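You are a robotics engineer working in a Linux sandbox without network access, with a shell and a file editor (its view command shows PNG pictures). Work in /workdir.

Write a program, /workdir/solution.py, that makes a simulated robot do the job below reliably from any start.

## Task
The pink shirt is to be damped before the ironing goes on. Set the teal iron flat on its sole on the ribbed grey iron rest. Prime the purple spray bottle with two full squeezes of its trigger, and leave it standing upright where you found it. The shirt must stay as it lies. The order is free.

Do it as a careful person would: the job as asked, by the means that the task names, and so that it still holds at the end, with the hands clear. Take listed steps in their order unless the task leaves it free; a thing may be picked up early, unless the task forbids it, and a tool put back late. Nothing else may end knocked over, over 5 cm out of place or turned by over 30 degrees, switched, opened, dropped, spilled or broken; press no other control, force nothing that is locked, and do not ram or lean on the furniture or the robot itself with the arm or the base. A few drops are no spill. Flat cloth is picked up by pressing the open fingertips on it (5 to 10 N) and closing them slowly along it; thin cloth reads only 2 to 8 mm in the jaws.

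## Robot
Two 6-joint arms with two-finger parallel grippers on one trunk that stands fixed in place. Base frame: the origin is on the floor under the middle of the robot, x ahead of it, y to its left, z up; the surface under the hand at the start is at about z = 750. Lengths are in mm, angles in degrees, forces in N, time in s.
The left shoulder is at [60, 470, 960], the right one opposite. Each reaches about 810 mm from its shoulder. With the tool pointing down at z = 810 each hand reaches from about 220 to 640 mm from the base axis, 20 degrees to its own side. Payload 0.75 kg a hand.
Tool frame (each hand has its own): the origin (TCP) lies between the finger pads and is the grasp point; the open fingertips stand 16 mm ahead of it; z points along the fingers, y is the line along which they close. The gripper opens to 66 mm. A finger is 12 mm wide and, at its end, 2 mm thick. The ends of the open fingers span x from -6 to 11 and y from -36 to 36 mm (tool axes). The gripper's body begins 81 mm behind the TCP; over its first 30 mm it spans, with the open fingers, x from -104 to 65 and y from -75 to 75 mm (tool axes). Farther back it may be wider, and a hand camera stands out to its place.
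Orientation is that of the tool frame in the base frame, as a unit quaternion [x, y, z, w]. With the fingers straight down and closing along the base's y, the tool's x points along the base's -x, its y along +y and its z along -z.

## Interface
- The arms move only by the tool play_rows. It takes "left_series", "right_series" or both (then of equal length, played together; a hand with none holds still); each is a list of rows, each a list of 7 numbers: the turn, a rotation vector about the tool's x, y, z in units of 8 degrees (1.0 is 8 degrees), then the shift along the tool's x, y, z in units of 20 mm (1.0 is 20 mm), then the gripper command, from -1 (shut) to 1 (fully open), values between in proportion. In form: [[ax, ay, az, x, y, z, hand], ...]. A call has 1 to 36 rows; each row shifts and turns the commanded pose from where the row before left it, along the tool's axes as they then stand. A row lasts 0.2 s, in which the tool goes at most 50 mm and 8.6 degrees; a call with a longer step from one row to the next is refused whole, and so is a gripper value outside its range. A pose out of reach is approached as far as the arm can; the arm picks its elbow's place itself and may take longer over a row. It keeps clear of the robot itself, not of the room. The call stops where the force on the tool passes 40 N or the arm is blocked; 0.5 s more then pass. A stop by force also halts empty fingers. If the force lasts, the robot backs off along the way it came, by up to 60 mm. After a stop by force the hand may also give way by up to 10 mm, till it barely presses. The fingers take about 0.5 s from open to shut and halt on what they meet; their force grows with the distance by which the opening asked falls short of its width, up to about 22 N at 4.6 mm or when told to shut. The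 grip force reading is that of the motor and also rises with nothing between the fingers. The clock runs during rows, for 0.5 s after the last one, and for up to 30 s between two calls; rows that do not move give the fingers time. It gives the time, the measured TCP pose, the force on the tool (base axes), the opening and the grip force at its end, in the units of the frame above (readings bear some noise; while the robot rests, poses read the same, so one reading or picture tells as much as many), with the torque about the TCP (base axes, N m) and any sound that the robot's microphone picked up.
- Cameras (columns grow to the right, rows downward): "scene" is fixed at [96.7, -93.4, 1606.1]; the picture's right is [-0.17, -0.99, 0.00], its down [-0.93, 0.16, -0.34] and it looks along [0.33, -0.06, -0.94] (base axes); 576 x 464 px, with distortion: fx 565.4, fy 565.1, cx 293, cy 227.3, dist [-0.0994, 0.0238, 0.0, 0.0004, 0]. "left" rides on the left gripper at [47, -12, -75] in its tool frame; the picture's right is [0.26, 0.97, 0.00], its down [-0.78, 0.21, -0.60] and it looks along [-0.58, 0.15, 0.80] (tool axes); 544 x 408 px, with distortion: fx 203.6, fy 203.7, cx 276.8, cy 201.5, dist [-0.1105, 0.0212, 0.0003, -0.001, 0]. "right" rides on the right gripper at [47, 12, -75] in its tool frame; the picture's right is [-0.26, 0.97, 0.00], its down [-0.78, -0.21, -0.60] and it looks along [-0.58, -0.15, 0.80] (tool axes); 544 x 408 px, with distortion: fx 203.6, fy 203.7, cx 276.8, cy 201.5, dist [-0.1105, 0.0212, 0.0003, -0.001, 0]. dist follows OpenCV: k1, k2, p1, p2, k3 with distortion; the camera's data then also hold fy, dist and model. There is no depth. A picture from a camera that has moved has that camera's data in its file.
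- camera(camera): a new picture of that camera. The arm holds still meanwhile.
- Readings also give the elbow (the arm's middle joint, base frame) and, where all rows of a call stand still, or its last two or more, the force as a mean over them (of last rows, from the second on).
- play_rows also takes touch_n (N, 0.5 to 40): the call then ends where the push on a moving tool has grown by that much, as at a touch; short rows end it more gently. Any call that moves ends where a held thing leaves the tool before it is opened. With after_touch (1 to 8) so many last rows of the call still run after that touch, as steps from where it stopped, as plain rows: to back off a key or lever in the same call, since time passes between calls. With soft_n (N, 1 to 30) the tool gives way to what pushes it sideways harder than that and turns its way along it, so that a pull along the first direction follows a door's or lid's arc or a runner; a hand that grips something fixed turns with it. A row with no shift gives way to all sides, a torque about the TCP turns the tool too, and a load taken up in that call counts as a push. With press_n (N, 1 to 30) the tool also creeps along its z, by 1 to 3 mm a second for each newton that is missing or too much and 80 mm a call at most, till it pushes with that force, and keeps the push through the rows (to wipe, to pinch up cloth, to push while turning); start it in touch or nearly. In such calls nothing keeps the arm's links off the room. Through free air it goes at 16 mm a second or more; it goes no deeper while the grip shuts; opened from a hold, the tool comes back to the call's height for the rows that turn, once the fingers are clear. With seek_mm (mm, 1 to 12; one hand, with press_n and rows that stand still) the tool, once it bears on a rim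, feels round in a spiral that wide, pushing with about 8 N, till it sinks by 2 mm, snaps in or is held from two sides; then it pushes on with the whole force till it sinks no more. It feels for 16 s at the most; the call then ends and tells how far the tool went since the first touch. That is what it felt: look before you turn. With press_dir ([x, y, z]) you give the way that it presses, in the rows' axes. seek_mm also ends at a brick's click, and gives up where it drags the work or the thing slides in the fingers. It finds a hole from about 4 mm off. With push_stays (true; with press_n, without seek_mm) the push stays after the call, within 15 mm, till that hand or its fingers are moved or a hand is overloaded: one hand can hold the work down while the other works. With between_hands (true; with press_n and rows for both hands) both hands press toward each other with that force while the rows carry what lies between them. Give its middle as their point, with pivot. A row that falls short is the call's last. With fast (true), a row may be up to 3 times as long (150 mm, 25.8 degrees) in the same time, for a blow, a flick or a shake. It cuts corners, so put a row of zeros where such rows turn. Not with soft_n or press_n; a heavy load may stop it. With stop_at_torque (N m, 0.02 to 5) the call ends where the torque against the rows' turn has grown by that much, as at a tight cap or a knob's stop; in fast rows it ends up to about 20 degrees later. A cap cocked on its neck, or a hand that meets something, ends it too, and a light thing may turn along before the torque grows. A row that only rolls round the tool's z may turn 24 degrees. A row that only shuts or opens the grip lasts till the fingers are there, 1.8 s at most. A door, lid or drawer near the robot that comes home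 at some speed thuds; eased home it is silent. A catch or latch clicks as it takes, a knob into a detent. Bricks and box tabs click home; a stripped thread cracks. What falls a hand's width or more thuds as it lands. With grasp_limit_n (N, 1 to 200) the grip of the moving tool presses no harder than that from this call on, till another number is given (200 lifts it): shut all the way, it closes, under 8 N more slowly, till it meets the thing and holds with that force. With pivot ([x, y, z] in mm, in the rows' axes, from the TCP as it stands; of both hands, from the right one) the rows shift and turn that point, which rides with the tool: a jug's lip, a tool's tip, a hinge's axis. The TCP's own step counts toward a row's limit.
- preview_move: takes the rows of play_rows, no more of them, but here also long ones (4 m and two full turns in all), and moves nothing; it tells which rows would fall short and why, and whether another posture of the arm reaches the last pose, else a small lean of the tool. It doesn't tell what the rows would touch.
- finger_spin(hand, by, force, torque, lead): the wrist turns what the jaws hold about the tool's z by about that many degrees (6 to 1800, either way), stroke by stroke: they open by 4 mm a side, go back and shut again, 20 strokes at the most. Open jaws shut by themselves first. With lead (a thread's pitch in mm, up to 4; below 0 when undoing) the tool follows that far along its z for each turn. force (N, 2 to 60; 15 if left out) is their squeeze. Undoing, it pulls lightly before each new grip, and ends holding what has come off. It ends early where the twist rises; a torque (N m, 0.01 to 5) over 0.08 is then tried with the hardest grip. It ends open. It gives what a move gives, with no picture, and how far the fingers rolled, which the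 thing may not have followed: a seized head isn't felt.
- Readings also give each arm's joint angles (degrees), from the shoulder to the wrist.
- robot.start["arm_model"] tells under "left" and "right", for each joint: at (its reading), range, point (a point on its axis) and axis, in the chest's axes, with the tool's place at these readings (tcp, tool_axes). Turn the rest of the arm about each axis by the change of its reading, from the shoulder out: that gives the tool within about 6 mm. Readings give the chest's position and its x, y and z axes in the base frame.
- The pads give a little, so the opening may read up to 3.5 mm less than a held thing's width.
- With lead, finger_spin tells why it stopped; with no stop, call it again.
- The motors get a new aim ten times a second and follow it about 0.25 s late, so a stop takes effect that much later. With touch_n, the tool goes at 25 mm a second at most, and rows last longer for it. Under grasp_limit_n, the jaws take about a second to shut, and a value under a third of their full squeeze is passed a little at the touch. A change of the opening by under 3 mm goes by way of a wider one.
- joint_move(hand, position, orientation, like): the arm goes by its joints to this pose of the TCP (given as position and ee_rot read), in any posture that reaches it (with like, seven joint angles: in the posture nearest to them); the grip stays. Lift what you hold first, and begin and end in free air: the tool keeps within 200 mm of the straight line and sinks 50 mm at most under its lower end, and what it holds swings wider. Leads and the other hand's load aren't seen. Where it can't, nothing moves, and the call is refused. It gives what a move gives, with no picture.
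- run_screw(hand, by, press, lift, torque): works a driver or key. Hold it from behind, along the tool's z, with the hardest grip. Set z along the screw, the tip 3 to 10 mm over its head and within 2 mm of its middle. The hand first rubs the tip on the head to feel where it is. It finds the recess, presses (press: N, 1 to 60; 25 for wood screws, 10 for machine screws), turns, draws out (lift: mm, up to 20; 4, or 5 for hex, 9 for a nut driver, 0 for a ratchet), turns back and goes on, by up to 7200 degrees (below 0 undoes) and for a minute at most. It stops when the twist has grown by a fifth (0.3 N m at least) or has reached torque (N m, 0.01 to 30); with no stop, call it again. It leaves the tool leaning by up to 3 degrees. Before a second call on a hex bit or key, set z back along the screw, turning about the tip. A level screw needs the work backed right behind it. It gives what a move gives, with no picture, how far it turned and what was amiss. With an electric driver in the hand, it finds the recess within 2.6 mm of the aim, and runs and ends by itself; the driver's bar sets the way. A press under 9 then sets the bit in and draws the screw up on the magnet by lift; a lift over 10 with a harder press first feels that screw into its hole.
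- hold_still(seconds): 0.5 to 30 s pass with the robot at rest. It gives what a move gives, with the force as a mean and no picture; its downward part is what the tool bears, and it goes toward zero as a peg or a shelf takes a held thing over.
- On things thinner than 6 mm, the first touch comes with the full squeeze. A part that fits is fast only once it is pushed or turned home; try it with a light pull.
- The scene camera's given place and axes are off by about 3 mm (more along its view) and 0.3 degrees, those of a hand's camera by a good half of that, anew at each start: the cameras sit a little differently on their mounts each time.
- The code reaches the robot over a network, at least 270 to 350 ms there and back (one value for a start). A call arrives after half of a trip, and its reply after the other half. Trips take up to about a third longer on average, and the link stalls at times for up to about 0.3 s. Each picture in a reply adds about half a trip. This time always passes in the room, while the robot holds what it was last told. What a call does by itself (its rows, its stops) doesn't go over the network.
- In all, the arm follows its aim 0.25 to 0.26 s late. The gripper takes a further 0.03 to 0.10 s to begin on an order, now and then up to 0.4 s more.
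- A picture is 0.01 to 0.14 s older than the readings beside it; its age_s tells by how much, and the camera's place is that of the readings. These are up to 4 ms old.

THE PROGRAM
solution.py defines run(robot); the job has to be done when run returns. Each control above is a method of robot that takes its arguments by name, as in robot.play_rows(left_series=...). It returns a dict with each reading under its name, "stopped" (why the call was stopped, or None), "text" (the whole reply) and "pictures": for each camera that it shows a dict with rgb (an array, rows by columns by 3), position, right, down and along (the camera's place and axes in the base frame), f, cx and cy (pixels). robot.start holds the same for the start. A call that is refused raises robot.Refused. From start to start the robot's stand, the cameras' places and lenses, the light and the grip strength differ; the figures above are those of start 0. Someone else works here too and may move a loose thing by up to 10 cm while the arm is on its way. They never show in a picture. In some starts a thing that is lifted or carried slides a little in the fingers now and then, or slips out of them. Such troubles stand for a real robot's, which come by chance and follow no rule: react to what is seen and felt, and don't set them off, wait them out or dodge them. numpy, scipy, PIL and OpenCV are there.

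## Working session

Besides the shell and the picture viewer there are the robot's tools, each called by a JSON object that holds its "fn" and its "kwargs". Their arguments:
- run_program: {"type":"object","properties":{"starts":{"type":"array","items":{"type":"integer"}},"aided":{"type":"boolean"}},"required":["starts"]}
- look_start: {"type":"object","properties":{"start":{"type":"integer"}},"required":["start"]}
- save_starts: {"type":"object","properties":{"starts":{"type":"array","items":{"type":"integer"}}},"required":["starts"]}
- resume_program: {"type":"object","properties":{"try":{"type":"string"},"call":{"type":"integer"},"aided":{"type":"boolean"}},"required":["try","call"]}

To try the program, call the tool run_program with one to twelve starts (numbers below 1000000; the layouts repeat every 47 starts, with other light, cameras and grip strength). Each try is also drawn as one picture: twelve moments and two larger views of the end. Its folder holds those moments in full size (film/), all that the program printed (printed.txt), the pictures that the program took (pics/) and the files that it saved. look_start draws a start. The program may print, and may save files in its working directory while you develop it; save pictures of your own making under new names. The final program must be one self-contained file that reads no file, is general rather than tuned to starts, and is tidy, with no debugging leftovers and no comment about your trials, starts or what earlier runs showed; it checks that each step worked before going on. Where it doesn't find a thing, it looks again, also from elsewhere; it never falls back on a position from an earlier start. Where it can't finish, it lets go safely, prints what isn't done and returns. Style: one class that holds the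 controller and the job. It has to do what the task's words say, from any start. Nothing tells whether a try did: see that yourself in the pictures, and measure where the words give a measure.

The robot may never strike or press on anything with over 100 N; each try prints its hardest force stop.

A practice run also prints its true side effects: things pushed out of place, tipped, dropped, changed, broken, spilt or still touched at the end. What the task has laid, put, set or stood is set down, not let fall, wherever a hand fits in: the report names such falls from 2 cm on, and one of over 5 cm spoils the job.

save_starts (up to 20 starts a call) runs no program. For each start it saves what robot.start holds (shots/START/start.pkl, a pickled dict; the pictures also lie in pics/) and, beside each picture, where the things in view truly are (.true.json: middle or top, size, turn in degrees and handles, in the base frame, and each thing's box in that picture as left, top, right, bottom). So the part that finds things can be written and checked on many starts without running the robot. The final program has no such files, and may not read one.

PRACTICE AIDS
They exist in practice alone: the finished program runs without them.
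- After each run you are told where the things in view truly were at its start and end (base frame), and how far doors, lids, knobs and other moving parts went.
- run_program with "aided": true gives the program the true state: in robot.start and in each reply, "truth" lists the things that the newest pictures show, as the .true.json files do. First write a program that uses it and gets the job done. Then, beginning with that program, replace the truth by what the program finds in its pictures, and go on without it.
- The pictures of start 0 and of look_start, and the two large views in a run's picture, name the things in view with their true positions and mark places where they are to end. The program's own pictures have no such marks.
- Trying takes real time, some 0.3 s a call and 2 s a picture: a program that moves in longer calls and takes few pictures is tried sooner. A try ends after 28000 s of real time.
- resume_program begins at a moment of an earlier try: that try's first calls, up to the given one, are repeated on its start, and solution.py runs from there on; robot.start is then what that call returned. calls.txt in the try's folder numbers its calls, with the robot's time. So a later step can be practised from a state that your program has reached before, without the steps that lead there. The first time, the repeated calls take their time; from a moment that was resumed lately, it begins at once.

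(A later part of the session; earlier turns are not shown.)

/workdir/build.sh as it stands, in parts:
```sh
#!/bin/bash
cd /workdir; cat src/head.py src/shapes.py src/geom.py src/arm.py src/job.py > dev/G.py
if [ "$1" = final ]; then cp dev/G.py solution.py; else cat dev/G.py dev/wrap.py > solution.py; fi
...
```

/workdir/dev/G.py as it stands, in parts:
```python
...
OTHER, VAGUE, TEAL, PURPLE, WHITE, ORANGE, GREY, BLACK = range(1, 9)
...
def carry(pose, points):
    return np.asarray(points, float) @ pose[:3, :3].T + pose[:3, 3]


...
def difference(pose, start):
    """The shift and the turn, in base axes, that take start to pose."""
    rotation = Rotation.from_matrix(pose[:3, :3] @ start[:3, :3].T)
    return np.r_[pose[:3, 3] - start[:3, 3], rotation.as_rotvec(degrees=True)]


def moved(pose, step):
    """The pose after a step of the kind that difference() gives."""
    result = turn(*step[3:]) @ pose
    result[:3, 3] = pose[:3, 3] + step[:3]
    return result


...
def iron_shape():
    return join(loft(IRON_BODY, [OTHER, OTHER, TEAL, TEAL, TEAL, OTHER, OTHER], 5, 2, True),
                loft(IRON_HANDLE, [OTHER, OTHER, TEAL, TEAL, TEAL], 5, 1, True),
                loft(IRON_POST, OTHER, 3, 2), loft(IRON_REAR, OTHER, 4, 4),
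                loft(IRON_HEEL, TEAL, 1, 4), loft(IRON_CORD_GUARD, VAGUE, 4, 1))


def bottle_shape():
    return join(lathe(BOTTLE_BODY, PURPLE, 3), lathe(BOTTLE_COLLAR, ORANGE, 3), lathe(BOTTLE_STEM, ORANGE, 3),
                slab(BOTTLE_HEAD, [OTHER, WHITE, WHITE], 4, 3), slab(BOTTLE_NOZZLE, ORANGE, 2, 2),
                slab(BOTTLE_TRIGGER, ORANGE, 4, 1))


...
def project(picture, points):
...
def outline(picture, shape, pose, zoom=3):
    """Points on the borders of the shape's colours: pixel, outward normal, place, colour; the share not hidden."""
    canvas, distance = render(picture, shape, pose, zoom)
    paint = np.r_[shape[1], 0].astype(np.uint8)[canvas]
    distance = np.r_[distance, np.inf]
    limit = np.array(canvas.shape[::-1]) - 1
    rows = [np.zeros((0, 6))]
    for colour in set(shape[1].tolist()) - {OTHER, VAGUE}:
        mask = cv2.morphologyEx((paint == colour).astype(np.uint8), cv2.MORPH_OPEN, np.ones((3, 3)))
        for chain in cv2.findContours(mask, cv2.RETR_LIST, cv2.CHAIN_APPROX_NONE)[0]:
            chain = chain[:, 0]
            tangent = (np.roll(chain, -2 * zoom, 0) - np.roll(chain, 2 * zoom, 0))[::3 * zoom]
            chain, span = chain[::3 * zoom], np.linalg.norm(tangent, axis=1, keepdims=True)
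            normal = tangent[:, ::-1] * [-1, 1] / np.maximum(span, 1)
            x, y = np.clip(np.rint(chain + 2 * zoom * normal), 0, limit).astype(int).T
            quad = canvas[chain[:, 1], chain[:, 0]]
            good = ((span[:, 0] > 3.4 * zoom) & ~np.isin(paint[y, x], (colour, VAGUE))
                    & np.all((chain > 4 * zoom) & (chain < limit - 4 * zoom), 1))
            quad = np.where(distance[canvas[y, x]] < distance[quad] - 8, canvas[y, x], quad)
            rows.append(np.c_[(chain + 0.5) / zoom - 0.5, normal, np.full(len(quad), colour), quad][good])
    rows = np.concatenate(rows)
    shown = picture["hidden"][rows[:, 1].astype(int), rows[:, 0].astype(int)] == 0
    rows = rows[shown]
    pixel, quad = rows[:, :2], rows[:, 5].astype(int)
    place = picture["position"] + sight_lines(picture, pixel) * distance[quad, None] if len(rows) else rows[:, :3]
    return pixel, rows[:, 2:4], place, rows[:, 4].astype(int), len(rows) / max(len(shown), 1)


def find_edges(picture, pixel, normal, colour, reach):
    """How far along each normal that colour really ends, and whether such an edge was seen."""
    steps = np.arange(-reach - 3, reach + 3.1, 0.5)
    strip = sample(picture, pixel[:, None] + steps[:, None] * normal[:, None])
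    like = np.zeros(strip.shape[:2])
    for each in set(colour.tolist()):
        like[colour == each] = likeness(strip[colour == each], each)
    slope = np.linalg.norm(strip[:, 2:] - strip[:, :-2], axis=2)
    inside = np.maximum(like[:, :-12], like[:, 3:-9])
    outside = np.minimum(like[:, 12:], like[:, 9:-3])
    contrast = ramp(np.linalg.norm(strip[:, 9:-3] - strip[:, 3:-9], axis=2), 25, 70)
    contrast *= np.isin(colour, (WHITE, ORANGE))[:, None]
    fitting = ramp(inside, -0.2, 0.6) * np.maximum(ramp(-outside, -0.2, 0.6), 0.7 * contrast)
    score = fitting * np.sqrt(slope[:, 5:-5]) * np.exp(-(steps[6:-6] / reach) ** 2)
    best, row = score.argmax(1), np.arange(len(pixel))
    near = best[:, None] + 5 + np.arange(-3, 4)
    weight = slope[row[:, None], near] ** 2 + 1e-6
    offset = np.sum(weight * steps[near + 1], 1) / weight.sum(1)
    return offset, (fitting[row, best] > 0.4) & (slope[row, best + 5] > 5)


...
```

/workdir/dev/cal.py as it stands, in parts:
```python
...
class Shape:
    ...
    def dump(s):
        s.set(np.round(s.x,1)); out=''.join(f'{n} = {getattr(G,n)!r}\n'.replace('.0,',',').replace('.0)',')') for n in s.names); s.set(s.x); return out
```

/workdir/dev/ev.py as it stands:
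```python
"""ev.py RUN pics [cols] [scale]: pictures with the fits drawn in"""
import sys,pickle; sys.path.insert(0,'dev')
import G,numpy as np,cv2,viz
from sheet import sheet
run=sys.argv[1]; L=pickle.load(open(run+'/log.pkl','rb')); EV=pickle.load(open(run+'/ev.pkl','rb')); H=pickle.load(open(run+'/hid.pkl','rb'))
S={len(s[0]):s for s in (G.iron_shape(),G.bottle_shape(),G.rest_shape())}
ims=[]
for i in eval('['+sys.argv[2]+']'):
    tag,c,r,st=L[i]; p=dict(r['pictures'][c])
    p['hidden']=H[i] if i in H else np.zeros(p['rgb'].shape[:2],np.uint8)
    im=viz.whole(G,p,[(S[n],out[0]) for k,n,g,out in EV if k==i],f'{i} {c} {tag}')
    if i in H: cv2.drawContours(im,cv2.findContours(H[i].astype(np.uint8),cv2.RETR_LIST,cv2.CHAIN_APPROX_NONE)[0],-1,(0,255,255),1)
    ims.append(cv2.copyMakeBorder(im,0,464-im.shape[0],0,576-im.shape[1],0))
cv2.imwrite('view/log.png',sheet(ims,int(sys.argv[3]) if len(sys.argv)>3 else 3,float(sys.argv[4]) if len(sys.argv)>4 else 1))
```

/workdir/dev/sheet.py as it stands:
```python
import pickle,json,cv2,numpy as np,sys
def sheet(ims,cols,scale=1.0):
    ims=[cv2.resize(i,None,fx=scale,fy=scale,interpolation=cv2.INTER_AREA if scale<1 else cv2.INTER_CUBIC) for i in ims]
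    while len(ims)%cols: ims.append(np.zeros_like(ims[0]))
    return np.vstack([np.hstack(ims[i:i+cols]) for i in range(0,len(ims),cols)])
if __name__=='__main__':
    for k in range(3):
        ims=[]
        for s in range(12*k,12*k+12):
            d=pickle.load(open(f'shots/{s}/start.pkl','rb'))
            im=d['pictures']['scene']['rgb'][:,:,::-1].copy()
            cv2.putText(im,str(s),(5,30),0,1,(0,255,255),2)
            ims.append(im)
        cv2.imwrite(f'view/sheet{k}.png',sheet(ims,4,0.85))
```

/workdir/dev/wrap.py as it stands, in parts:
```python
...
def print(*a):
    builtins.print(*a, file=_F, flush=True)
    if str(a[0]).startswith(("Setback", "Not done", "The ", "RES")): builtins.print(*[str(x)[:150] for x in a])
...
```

{"fn": "run_program", "kwargs": {"starts": [30,19,29,32,33,34,35,36,37,38,39,40], "aided": true}}

```text
start 30: the program ran to its end; ended at 205 s after 109 calls; force stops 0; side effects: none; picture: runs/025_start30/film.png
truly, at the start (base frame, mm): iron middle [560.0, -7.0, 817.0], turned 179.0 degrees; silicone iron rest middle [460.0, -130.0, 755.0], turned -90.0 degrees; linen spray trigger middle [550.0, 139.0, 930.0], turned to -0.0 degrees (shut 0.0, open 20.0); heat dial middle [575.0, -7.0, 817.0], turned to 0.0 degrees (shut 0.0, open 270.0); linen spray middle [550.0, 108.0, 862.0], turned -90.0 degrees; iron plug middle [410.0, -420.0, 755.0], turned 0.0 degrees; cord guard middle [702.0, -10.0, 842.0], turned to -10.0 degrees (shut -10.0, open 100.0); socket switch middle [482.0, -413.0, 752.0], turned to 12.0 degrees (shut -12.0, open 12.0)
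truly, at the end (base frame, mm): iron middle [458.0, -134.0, 820.0], turned 91.0 degrees; silicone iron rest middle [459.0, -130.0, 755.0], turned -90.0 degrees; linen spray trigger middle [549.0, 147.0, 930.0], turned to -0.0 degrees (shut 0.0, open 20.0); iron plug middle [410.0, -420.0, 755.0], turned 0.0 degrees; cord guard middle [460.0, -273.0, 861.0], turned to -8.4 degrees (shut -10.0, open 100.0); socket switch middle [482.0, -413.0, 752.0], turned to 12.0 degrees (shut -12.0, open 12.0)
truly, parts that move: linen spray trigger turns from 0 (shut) to 20 (open) degrees: -0 at the start, -0 to 20 on the way, -0 at the end; heat dial turns from 0 (shut) to 270 (open) degrees: 0 at the start, 0 to 0 on the way, 0 at the end; cord guard turns from -10 (shut) to 100 (open) degrees: -10 at the start, -10 to -6.3 on the way, -8.4 at the end; socket switch turns from -12 (shut) to 12 (open) degrees: 12 at the start, 12 to 12 on the way, 12 at the end
RES iron [-3.3 -0.3] bottle [-1.2  7.9 -0.3] squeezes 2 clicks 2

start 19: the program ran to its end; ended at 146 s after 74 calls; force stops 0; side effects: none; picture: runs/025_start19/film.png
truly, at the start (base frame, mm): iron middle [560.0, -7.0, 817.0], turned 179.0 degrees; silicone iron rest middle [460.0, -130.0, 755.0], turned -90.0 degrees; linen spray trigger middle [550.0, 139.0, 930.0], turned to -0.0 degrees (shut 0.0, open 20.0); linen spray middle [550.0, 108.0, 862.0], turned -90.0 degrees; heat dial middle [575.0, -7.0, 817.0], turned to 0.0 degrees (shut 0.0, open 270.0); iron plug middle [410.0, -420.0, 755.0], turned 0.0 degrees; socket switch middle [482.0, -413.0, 752.0], turned to 12.0 degrees (shut -12.0, open 12.0); cord guard middle [702.0, -10.0, 842.0], turned to -10.0 degrees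 (shut -10.0, open 100.0)
truly, at the end (base frame, mm): iron middle [477.0, -134.0, 820.0], turned 88.0 degrees; silicone iron rest middle [459.0, -130.0, 755.0], turned -90.0 degrees; linen spray trigger middle [546.0, 145.0, 930.0], turned to -0.0 degrees (shut 0.0, open 20.0); iron plug middle [410.0, -420.0, 755.0], turned 0.0 degrees; cord guard middle [472.0, -273.0, 862.0], turned to -6.9 degrees (shut -10.0, open 100.0); socket switch middle [482.0, -413.0, 752.0], turned to 12.0 degrees (shut -12.0, open 12.0)
truly, parts that move: linen spray trigger turns from 0 (shut) to 20 (open) degrees: -0 at the start, -0 to 20 on the way, -0 at the end; heat dial turns from 0 (shut) to 270 (open) degrees: 0 at the start, 0 to 0 on the way, 0 at the end; socket switch turns from -12 (shut) to 12 (open) degrees: 12 at the start, 12 to 12 on the way, 12 at the end; cord guard turns from -10 (shut) to 100 (open) degrees: -10 at the start, -10 to -6.9 on the way, -6.9 at the end
RES iron [ -3.9 -17.5] bottle [-1.4  6.6  3.6] squeezes 2 clicks 2

start 29: the program ran to its end; ended at 152 s after 77 calls; force stops 0; side effects: none; picture: runs/025_start29/film.png
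truly, at the start (base frame, mm): iron middle [510.0, -7.0, 817.0], turned 179.0 degrees; silicone iron rest middle [410.0, -130.0, 755.0], turned -90.0 degrees; linen spray trigger middle [500.0, 139.0, 930.0], turned to -0.0 degrees (shut 0.0, open 20.0); heat dial middle [525.0, -7.0, 817.0], turned to 0.0 degrees (shut 0.0, open 270.0); linen spray middle [500.0, 108.0, 862.0], turned -90.0 degrees; iron plug middle [360.0, -420.0, 755.0], turned 0.0 degrees; cord guard middle [652.0, -10.0, 842.0], turned to -10.0 degrees (shut -10.0, open 100.0); socket switch middle [432.0, -413.0, 752.0], turned to 12.0 degrees (shut -12.0, open 12.0)
truly, at the end (base frame, mm): iron middle [424.0, -128.0, 820.0], turned 92.0 degrees; silicone iron rest middle [409.0, -130.0, 755.0], turned -90.0 degrees; linen spray trigger middle [500.0, 149.0, 930.0], turned to -0.0 degrees (shut 0.0, open 20.0); iron plug middle [360.0, -420.0, 755.0], turned 0.0 degrees; cord guard middle [429.0, -267.0, 862.0], turned to -7.2 degrees (shut -10.0, open 100.0); socket switch middle [432.0, -413.0, 752.0], turned to 12.0 degrees (shut -12.0, open 12.0)
truly, parts that move: linen spray trigger turns from 0 (shut) to 20 (open) degrees: -0 at the start, -0 to 20 on the way, -0 at the end; heat dial turns from 0 (shut) to 270 (open) degrees: 0 at the start, 0 to 0 on the way, 0 at the end; cord guard turns from -10 (shut) to 100 (open) degrees: -10 at the start, -10 to -7.2 on the way, -7.2 at the end; socket switch turns from -12 (shut) to 12 (open) degrees: 12 at the start, 12 to 12 on the way, 12 at the end
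RES iron [  2.1 -14.4] bottle [-0.7  9.8 -1.3] squeezes 2 clicks 2

start 32: the program ran to its end; ended at 129 s after 69 calls; force stops 0; side effects: none; picture: runs/025_start32/film.png
truly, at the start (base frame, mm): iron middle [460.0, -57.0, 817.0], turned 179.0 degrees; silicone iron rest middle [360.0, -180.0, 755.0], turned -90.0 degrees; linen spray trigger middle [450.0, 89.0, 930.0], turned to -0.0 degrees (shut 0.0, open 20.0); linen spray middle [450.0, 58.0, 862.0], turned -90.0 degrees; socket switch middle [382.0, -463.0, 752.0], turned to 12.0 degrees (shut -12.0, open 12.0); heat dial middle [475.0, -57.0, 817.0], turned to 0.0 degrees (shut 0.0, open 270.0); iron plug middle [310.0, -470.0, 755.0], turned 0.0 degrees; cord guard middle [602.0, -60.0, 842.0], turned to -10.0 degrees (shut -10.0, open 100.0); iron cord middle [496.0, -409.0, 616.0]
truly, at the end (base frame, mm): iron middle [342.0, -187.0, 820.0], turned 93.0 degrees; silicone iron rest middle [360.0, -180.0, 755.0], turned -90.0 degrees; linen spray trigger middle [450.0, 87.0, 930.0], turned to -0.0 degrees (shut 0.0, open 20.0); cord guard middle [350.0, -326.0, 861.0], turned to -7.3 degrees (shut -10.0, open 100.0); iron plug middle [310.0, -470.0, 755.0], turned 0.0 degrees; socket switch middle [382.0, -463.0, 752.0], turned to 12.0 degrees (shut -12.0, open 12.0); heat dial middle [343.0, -202.0, 822.0], turned to 0.0 degrees (shut 0.0, open 270.0)
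truly, parts that move: linen spray trigger turns from 0 (shut) to 20 (open) degrees: -0 at the start, -0 to 20 on the way, -0 at the end; socket switch turns from -12 (shut) to 12 (open) degrees: 12 at the start, 12 to 12 on the way, 12 at the end; heat dial turns from 0 (shut) to 270 (open) degrees: 0 at the start, 0 to 0 on the way, 0 at the end; cord guard turns from -10 (shut) to 100 (open) degrees: -10 at the start, -10 to -7.2 on the way, -7.3 at the end
RES iron [-6.  14.6] bottle [-0.6 -1.9 -1.5] squeezes 2 clicks 2

start 33: the program ran to its end; ended at 138 s after 70 calls; force stops 0; side effects: none; picture: runs/025_start33/film.png
truly, at the start (base frame, mm): iron middle [510.0, -57.0, 817.0], turned 179.0 degrees; silicone iron rest middle [410.0, -180.0, 755.0], turned -90.0 degrees; linen spray trigger middle [500.0, 89.0, 930.0], turned to -0.0 degrees (shut 0.0, open 20.0); linen spray middle [500.0, 58.0, 862.0], turned -90.0 degrees; heat dial middle [525.0, -57.0, 817.0], turned to 0.0 degrees (shut 0.0, open 270.0); iron plug middle [360.0, -470.0, 755.0], turned 0.0 degrees; socket switch middle [432.0, -463.0, 752.0], turned to 12.0 degrees (shut -12.0, open 12.0); cord guard middle [652.0, -60.0, 842.0], turned to -10.0 degrees (shut -10.0, open 100.0)
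truly, at the end (base frame, mm): iron middle [411.0, -183.0, 820.0], turned 89.0 degrees; silicone iron rest middle [409.0, -180.0, 755.0], turned -90.0 degrees; linen spray trigger middle [497.0, 103.0, 930.0], turned to -0.0 degrees (shut 0.0, open 20.0); cord guard middle [409.0, -322.0, 863.0], turned to -4.8 degrees (shut -10.0, open 100.0); iron plug middle [360.0, -470.0, 755.0], turned 0.0 degrees; socket switch middle [432.0, -463.0, 752.0], turned to 12.0 degrees (shut -12.0, open 12.0); heat dial middle [411.0, -198.0, 822.0], turned to 0.0 degrees (shut 0.0, open 270.0)
truly, parts that move: linen spray trigger turns from 0 (shut) to 20 (open) degrees: -0 at the start, -0 to 20 on the way, -0 at the end; heat dial turns from 0 (shut) to 270 (open) degrees: 0 at the start, 0 to 0 on the way, 0 at the end; socket switch turns from -12 (shut) to 12 (open) degrees: 12 at the start, 12 to 12 on the way, 12 at the end; cord guard turns from -10 (shut) to 100 (open) degrees: -10 at the start, -10 to -0.5 on the way, -4.8 at the end
RES iron [-1.9 -2.1] bottle [-2.2 14.   1.1] squeezes 2 clicks 2

start 34: the program ran to its end; ended at 141 s after 73 calls; force stops 0; side effects: none; picture: runs/025_start34/film.png
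truly, at the start (base frame, mm): iron middle [510.0, -7.0, 817.0], turned 179.0 degrees; silicone iron rest middle [410.0, -130.0, 755.0], turned -90.0 degrees; linen spray trigger middle [500.0, 139.0, 930.0], turned to -0.0 degrees (shut 0.0, open 20.0); linen spray middle [500.0, 108.0, 862.0], turned -90.0 degrees; heat dial middle [525.0, -7.0, 817.0], turned to 0.0 degrees (shut 0.0, open 270.0); cord guard middle [652.0, -10.0, 842.0], turned to -10.0 degrees (shut -10.0, open 100.0); iron plug middle [360.0, -420.0, 755.0], turned 0.0 degrees; socket switch middle [432.0, -413.0, 752.0], turned to 12.0 degrees (shut -12.0, open 12.0)
truly, at the end (base frame, mm): iron middle [396.0, -132.0, 820.0], turned 92.0 degrees; silicone iron rest middle [410.0, -130.0, 755.0], turned -90.0 degrees; linen spray trigger middle [499.0, 141.0, 930.0], turned to -0.0 degrees (shut 0.0, open 20.0); cord guard middle [401.0, -271.0, 864.0], turned to -3.6 degrees (shut -10.0, open 100.0); iron plug middle [360.0, -420.0, 755.0], turned 0.0 degrees; socket switch middle [432.0, -413.0, 752.0], turned to 12.0 degrees (shut -12.0, open 12.0); heat dial middle [396.0, -147.0, 822.0], turned to 0.0 degrees (shut 0.0, open 270.0)
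truly, parts that move: linen spray trigger turns from 0 (shut) to 20 (open) degrees: -0 at the start, -0 to 20 on the way, -0 at the end; heat dial turns from 0 (shut) to 270 (open) degrees: 0 at the start, 0 to 0 on the way, 0 at the end; cord guard turns from -10 (shut) to 100 (open) degrees: -10 at the start, -10 to -3.6 on the way, -3.6 at the end; socket switch turns from -12 (shut) to 12 (open) degrees: 12 at the start, 12 to 12 on the way, 12 at the end
RES iron [ 0.9 12.8] bottle [-0.   2.2  1.4] squeezes 2 clicks 2

start 35: the program ran to its end; ended at 174 s after 89 calls; force stops 0; side effects: none; picture: runs/025_start35/film.png
truly, at the start (base frame, mm): iron middle [560.0, -57.0, 817.0], turned 179.0 degrees; silicone iron rest middle [460.0, -180.0, 755.0], turned -90.0 degrees; linen spray trigger middle [550.0, 89.0, 930.0], turned to -0.0 degrees (shut 0.0, open 20.0); linen spray middle [550.0, 58.0, 862.0], turned -90.0 degrees; heat dial middle [575.0, -57.0, 817.0], turned to 0.0 degrees (shut 0.0, open 270.0); iron plug middle [410.0, -470.0, 755.0], turned 0.0 degrees; cord guard middle [702.0, -60.0, 842.0], turned to -10.0 degrees (shut -10.0, open 100.0); socket switch middle [482.0, -463.0, 752.0], turned to 12.0 degrees (shut -12.0, open 12.0)
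truly, at the end (base frame, mm): iron middle [461.0, -189.0, 820.0], turned 91.0 degrees; silicone iron rest middle [461.0, -180.0, 755.0], turned -90.0 degrees; linen spray trigger middle [549.0, 92.0, 930.0], turned to -0.0 degrees (shut 0.0, open 20.0); cord guard middle [463.0, -327.0, 862.0], turned to -6.3 degrees (shut -10.0, open 100.0); iron plug middle [410.0, -470.0, 755.0], turned 0.0 degrees; socket switch middle [482.0, -463.0, 752.0], turned to 12.0 degrees (shut -12.0, open 12.0); heat dial middle [461.0, -204.0, 822.0], turned to 0.0 degrees (shut 0.0, open 270.0)
truly, parts that move: linen spray trigger turns from 0 (shut) to 20 (open) degrees: -0 at the start, -0 to 20 on the way, -0 at the end; heat dial turns from 0 (shut) to 270 (open) degrees: 0 at the start, 0 to 0 on the way, 0 at the end; cord guard turns from -10 (shut) to 100 (open) degrees: -10 at the start, -10 to -5.2 on the way, -6.3 at the end; socket switch turns from -12 (shut) to 12 (open) degrees: 12 at the start, 12 to 12 on the way, 12 at the end
Setback: the iron's handle has crept toward the fingertips
RES iron [-7.3 -0.2] bottle [-0.3  3.4  0.5] squeezes 2 clicks 2

start 36: the program ran to its end; ended at 129 s after 70 calls; force stops 0; side effects: none; picture: runs/025_start36/film.png
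truly, at the start (base frame, mm): iron middle [460.0, -57.0, 817.0], turned 179.0 degrees; silicone iron rest middle [360.0, -180.0, 755.0], turned -90.0 degrees; linen spray trigger middle [450.0, 89.0, 930.0], turned to -0.0 degrees (shut 0.0, open 20.0); linen spray middle [450.0, 58.0, 862.0], turned -90.0 degrees; heat dial middle [475.0, -57.0, 817.0], turned to 0.0 degrees (shut 0.0, open 270.0); cord guard middle [602.0, -60.0, 842.0], turned to -10.0 degrees (shut -10.0, open 100.0); iron plug middle [310.0, -470.0, 755.0], turned 0.0 degrees; socket switch middle [382.0, -463.0, 752.0], turned to 12.0 degrees (shut -12.0, open 12.0)
truly, at the end (base frame, mm): iron middle [346.0, -176.0, 820.0], turned 90.0 degrees; silicone iron rest middle [360.0, -180.0, 755.0], turned -90.0 degrees; linen spray trigger middle [449.0, 95.0, 930.0], turned to -0.0 degrees (shut 0.0, open 20.0); cord guard middle [345.0, -315.0, 863.0], turned to -5.1 degrees (shut -10.0, open 100.0); iron plug middle [310.0, -470.0, 755.0], turned 0.0 degrees; socket switch middle [382.0, -463.0, 752.0], turned to 12.0 degrees (shut -12.0, open 12.0); heat dial middle [346.0, -191.0, 822.0], turned to 0.0 degrees (shut 0.0, open 270.0)
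truly, parts that move: linen spray trigger turns from 0 (shut) to 20 (open) degrees: -0 at the start, -0 to 20 on the way, -0 at the end; heat dial turns from 0 (shut) to 270 (open) degrees: 0 at the start, 0 to 0 on the way, 0 at the end; cord guard turns from -10 (shut) to 100 (open) degrees: -10 at the start, -10 to -5.1 on the way, -5.1 at the end; socket switch turns from -12 (shut) to 12 (open) degrees: 12 at the start, 12 to 12 on the way, 12 at the end
RES iron [ 6.3 13. ] bottle [-1.   5.9  0.5] squeezes 2 clicks 2

start 37: the program ran to its end; ended at 186 s after 101 calls; force stops 0; side effects: none; picture: runs/025_start37/film.png
truly, at the start (base frame, mm): iron middle [510.0, -57.0, 817.0], turned 179.0 degrees; silicone iron rest middle [410.0, -180.0, 755.0], turned -90.0 degrees; linen spray trigger middle [500.0, 89.0, 930.0], turned to -0.0 degrees (shut 0.0, open 20.0); linen spray middle [500.0, 58.0, 862.0], turned -90.0 degrees; heat dial middle [525.0, -57.0, 817.0], turned to 0.0 degrees (shut 0.0, open 270.0); iron plug middle [360.0, -470.0, 755.0], turned 0.0 degrees; cord guard middle [652.0, -60.0, 842.0], turned to -10.0 degrees (shut -10.0, open 100.0); socket switch middle [432.0, -463.0, 752.0], turned to 12.0 degrees (shut -12.0, open 12.0)
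truly, at the end (base frame, mm): iron middle [411.0, -184.0, 820.0], turned 90.0 degrees; silicone iron rest middle [410.0, -180.0, 755.0], turned -90.0 degrees; linen spray trigger middle [497.0, 93.0, 930.0], turned to -0.0 degrees (shut 0.0, open 20.0); cord guard middle [411.0, -323.0, 862.0], turned to -6.6 degrees (shut -10.0, open 100.0); iron plug middle [360.0, -470.0, 755.0], turned 0.0 degrees; socket switch middle [432.0, -463.0, 752.0], turned to 12.0 degrees (shut -12.0, open 12.0); heat dial middle [411.0, -199.0, 822.0], turned to 0.0 degrees (shut 0.0, open 270.0)
truly, parts that move: linen spray trigger turns from 0 (shut) to 20 (open) degrees: -0 at the start, -0 to 20 on the way, -0 at the end; heat dial turns from 0 (shut) to 270 (open) degrees: 0 at the start, 0 to 0 on the way, 0 at the end; cord guard turns from -10 (shut) to 100 (open) degrees: -10 at the start, -10 to -6.5 on the way, -6.6 at the end; socket switch turns from -12 (shut) to 12 (open) degrees: 12 at the start, 12 to 12 on the way, 12 at the end
RES iron [-3.9 -2.3] bottle [-1.9  4.   1. ] squeezes 2 clicks 2

start 38: the program ran to its end; ended at 215 s after 97 calls; force stops 0; side effects: none; picture: runs/025_start38/film.png
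truly, at the start (base frame, mm): iron middle [510.0, -7.0, 817.0], turned 179.0 degrees; silicone iron rest middle [410.0, -130.0, 755.0], turned -90.0 degrees; linen spray trigger middle [500.0, 139.0, 930.0], turned to -0.0 degrees (shut 0.0, open 20.0); linen spray middle [500.0, 108.0, 862.0], turned -90.0 degrees; heat dial middle [525.0, -7.0, 817.0], turned to 0.0 degrees (shut 0.0, open 270.0); iron plug middle [360.0, -420.0, 755.0], turned 0.0 degrees; cord guard middle [652.0, -10.0, 842.0], turned to -10.0 degrees (shut -10.0, open 100.0); socket switch middle [432.0, -413.0, 752.0], turned to 12.0 degrees (shut -12.0, open 12.0)
truly, at the end (base frame, mm): iron middle [412.0, -136.0, 820.0], turned 90.0 degrees; silicone iron rest middle [410.0, -130.0, 755.0], turned -90.0 degrees; linen spray trigger middle [500.0, 139.0, 930.0], turned to -0.0 degrees (shut 0.0, open 20.0); cord guard middle [412.0, -275.0, 861.0], turned to -8.4 degrees (shut -10.0, open 100.0); iron plug middle [360.0, -420.0, 755.0], turned 0.0 degrees; socket switch middle [432.0, -413.0, 752.0], turned to 12.0 degrees (shut -12.0, open 12.0)
truly, parts that move: linen spray trigger turns from 0 (shut) to 20 (open) degrees: -0 at the start, -0 to -0 on the way, -0 at the end; heat dial turns from 0 (shut) to 270 (open) degrees: 0 at the start, 0 to 0 on the way, 0 at the end; cord guard turns from -10 (shut) to 100 (open) degrees: -10 at the start, -10 to -6.2 on the way, -8.4 at the end; socket switch turns from -12 (shut) to 12 (open) degrees: 12 at the start, 12 to 12 on the way, 12 at the end
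Setback: the bottle is not where it was expected
Setback: the bottle is not where it was expected
Setback: the bottle is not where it was expected
Setback: the bottle is not where it was expected
Setback: the bottle is not where it was expected
Setback: the bottle is not where it was expected
Not done: the trigger had 0 of its 2 full squeezes
RES iron [-5.3 -2.1] bottle [-0.2 -0.1  0. ] squeezes 0 clicks 0

start 39: the program ran to its end; ended at 123 s after 66 calls; force stops 0; side effects: none; picture: runs/025_start39/film.png
truly, at the start (base frame, mm): iron middle [460.0, -57.0, 817.0], turned 179.0 degrees; silicone iron rest middle [360.0, -180.0, 755.0], turned -90.0 degrees; linen spray trigger middle [450.0, 89.0, 930.0], turned to -0.0 degrees (shut 0.0, open 20.0); linen spray middle [450.0, 58.0, 862.0], turned -90.0 degrees; heat dial middle [475.0, -57.0, 817.0], turned to 0.0 degrees (shut 0.0, open 270.0); cord guard middle [602.0, -60.0, 842.0], turned to -10.0 degrees (shut -10.0, open 100.0); iron plug middle [310.0, -470.0, 755.0], turned 0.0 degrees; socket switch middle [382.0, -463.0, 752.0], turned to 12.0 degrees (shut -12.0, open 12.0)
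truly, at the end (base frame, mm): iron middle [348.0, -188.0, 820.0], turned 91.0 degrees; silicone iron rest middle [360.0, -180.0, 755.0], turned -90.0 degrees; linen spray trigger middle [451.0, 89.0, 930.0], turned to -0.0 degrees (shut 0.0, open 20.0); cord guard middle [350.0, -327.0, 863.0], turned to -5.0 degrees (shut -10.0, open 100.0); iron plug middle [310.0, -470.0, 755.0], turned 0.0 degrees; socket switch middle [382.0, -463.0, 752.0], turned to 12.0 degrees (shut -12.0, open 12.0); heat dial middle [348.0, -203.0, 822.0], turned to 0.0 degrees (shut 0.0, open 270.0)
truly, parts that move: linen spray trigger turns from 0 (shut) to 20 (open) degrees: -0 at the start, -0 to 20 on the way, -0 at the end; heat dial turns from 0 (shut) to 270 (open) degrees: 0 at the start, 0 to 0 on the way, 0 at the end; cord guard turns from -10 (shut) to 100 (open) degrees: -10 at the start, -10 to -5 on the way, -5 at the end; socket switch turns from -12 (shut) to 12 (open) degrees: 12 at the start, 12 to 12 on the way, 12 at the end
RES iron [-6.1 11.2] bottle [ 0.3 -0.3 -1.2] squeezes 2 clicks 2

start 40: the program ran to its end; ended at 147 s after 78 calls; force stops 0; side effects: none; picture: runs/025_start40/film.png
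truly, at the start (base frame, mm): iron middle [510.0, -57.0, 817.0], turned 179.0 degrees; silicone iron rest middle [410.0, -180.0, 755.0], turned -90.0 degrees; linen spray trigger middle [500.0, 89.0, 930.0], turned to -0.0 degrees (shut 0.0, open 20.0); heat dial middle [525.0, -57.0, 817.0], turned to 0.0 degrees (shut 0.0, open 270.0); iron plug middle [360.0, -470.0, 755.0], turned 0.0 degrees; linen spray middle [500.0, 58.0, 862.0], turned -90.0 degrees; socket switch middle [432.0, -463.0, 752.0], turned to 12.0 degrees (shut -12.0, open 12.0); cord guard middle [652.0, -60.0, 842.0], turned to -10.0 degrees (shut -10.0, open 100.0)
truly, at the end (base frame, mm): iron middle [415.0, -182.0, 820.0], turned 89.0 degrees; silicone iron rest middle [409.0, -180.0, 755.0], turned -90.0 degrees; linen spray trigger middle [501.0, 90.0, 930.0], turned to -0.0 degrees (shut 0.0, open 20.0); cord guard middle [413.0, -321.0, 861.0], turned to -7.4 degrees (shut -10.0, open 100.0); iron plug middle [360.0, -470.0, 755.0], turned 0.0 degrees; socket switch middle [432.0, -463.0, 752.0], turned to 12.0 degrees (shut -12.0, open 12.0); heat dial middle [415.0, -197.0, 822.0], turned to 0.0 degrees (shut 0.0, open 270.0)
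truly, parts that move: linen spray trigger turns from 0 (shut) to 20 (open) degrees: -0 at the start, -0 to 20 on the way, -0 at the end; heat dial turns from 0 (shut) to 270 (open) degrees: 0 at the start, 0 to 0 on the way, 0 at the end; socket switch turns from -12 (shut) to 12 (open) degrees: 12 at the start, 12 to 12 on the way, 12 at the end; cord guard turns from -10 (shut) to 100 (open) degrees: -10 at the start, -10 to -5.5 on the way, -7.4 at the end
RES iron [-1.6 -4.4] bottle [-0.7  0.8 -1.4] squeezes 2 clicks 2
```

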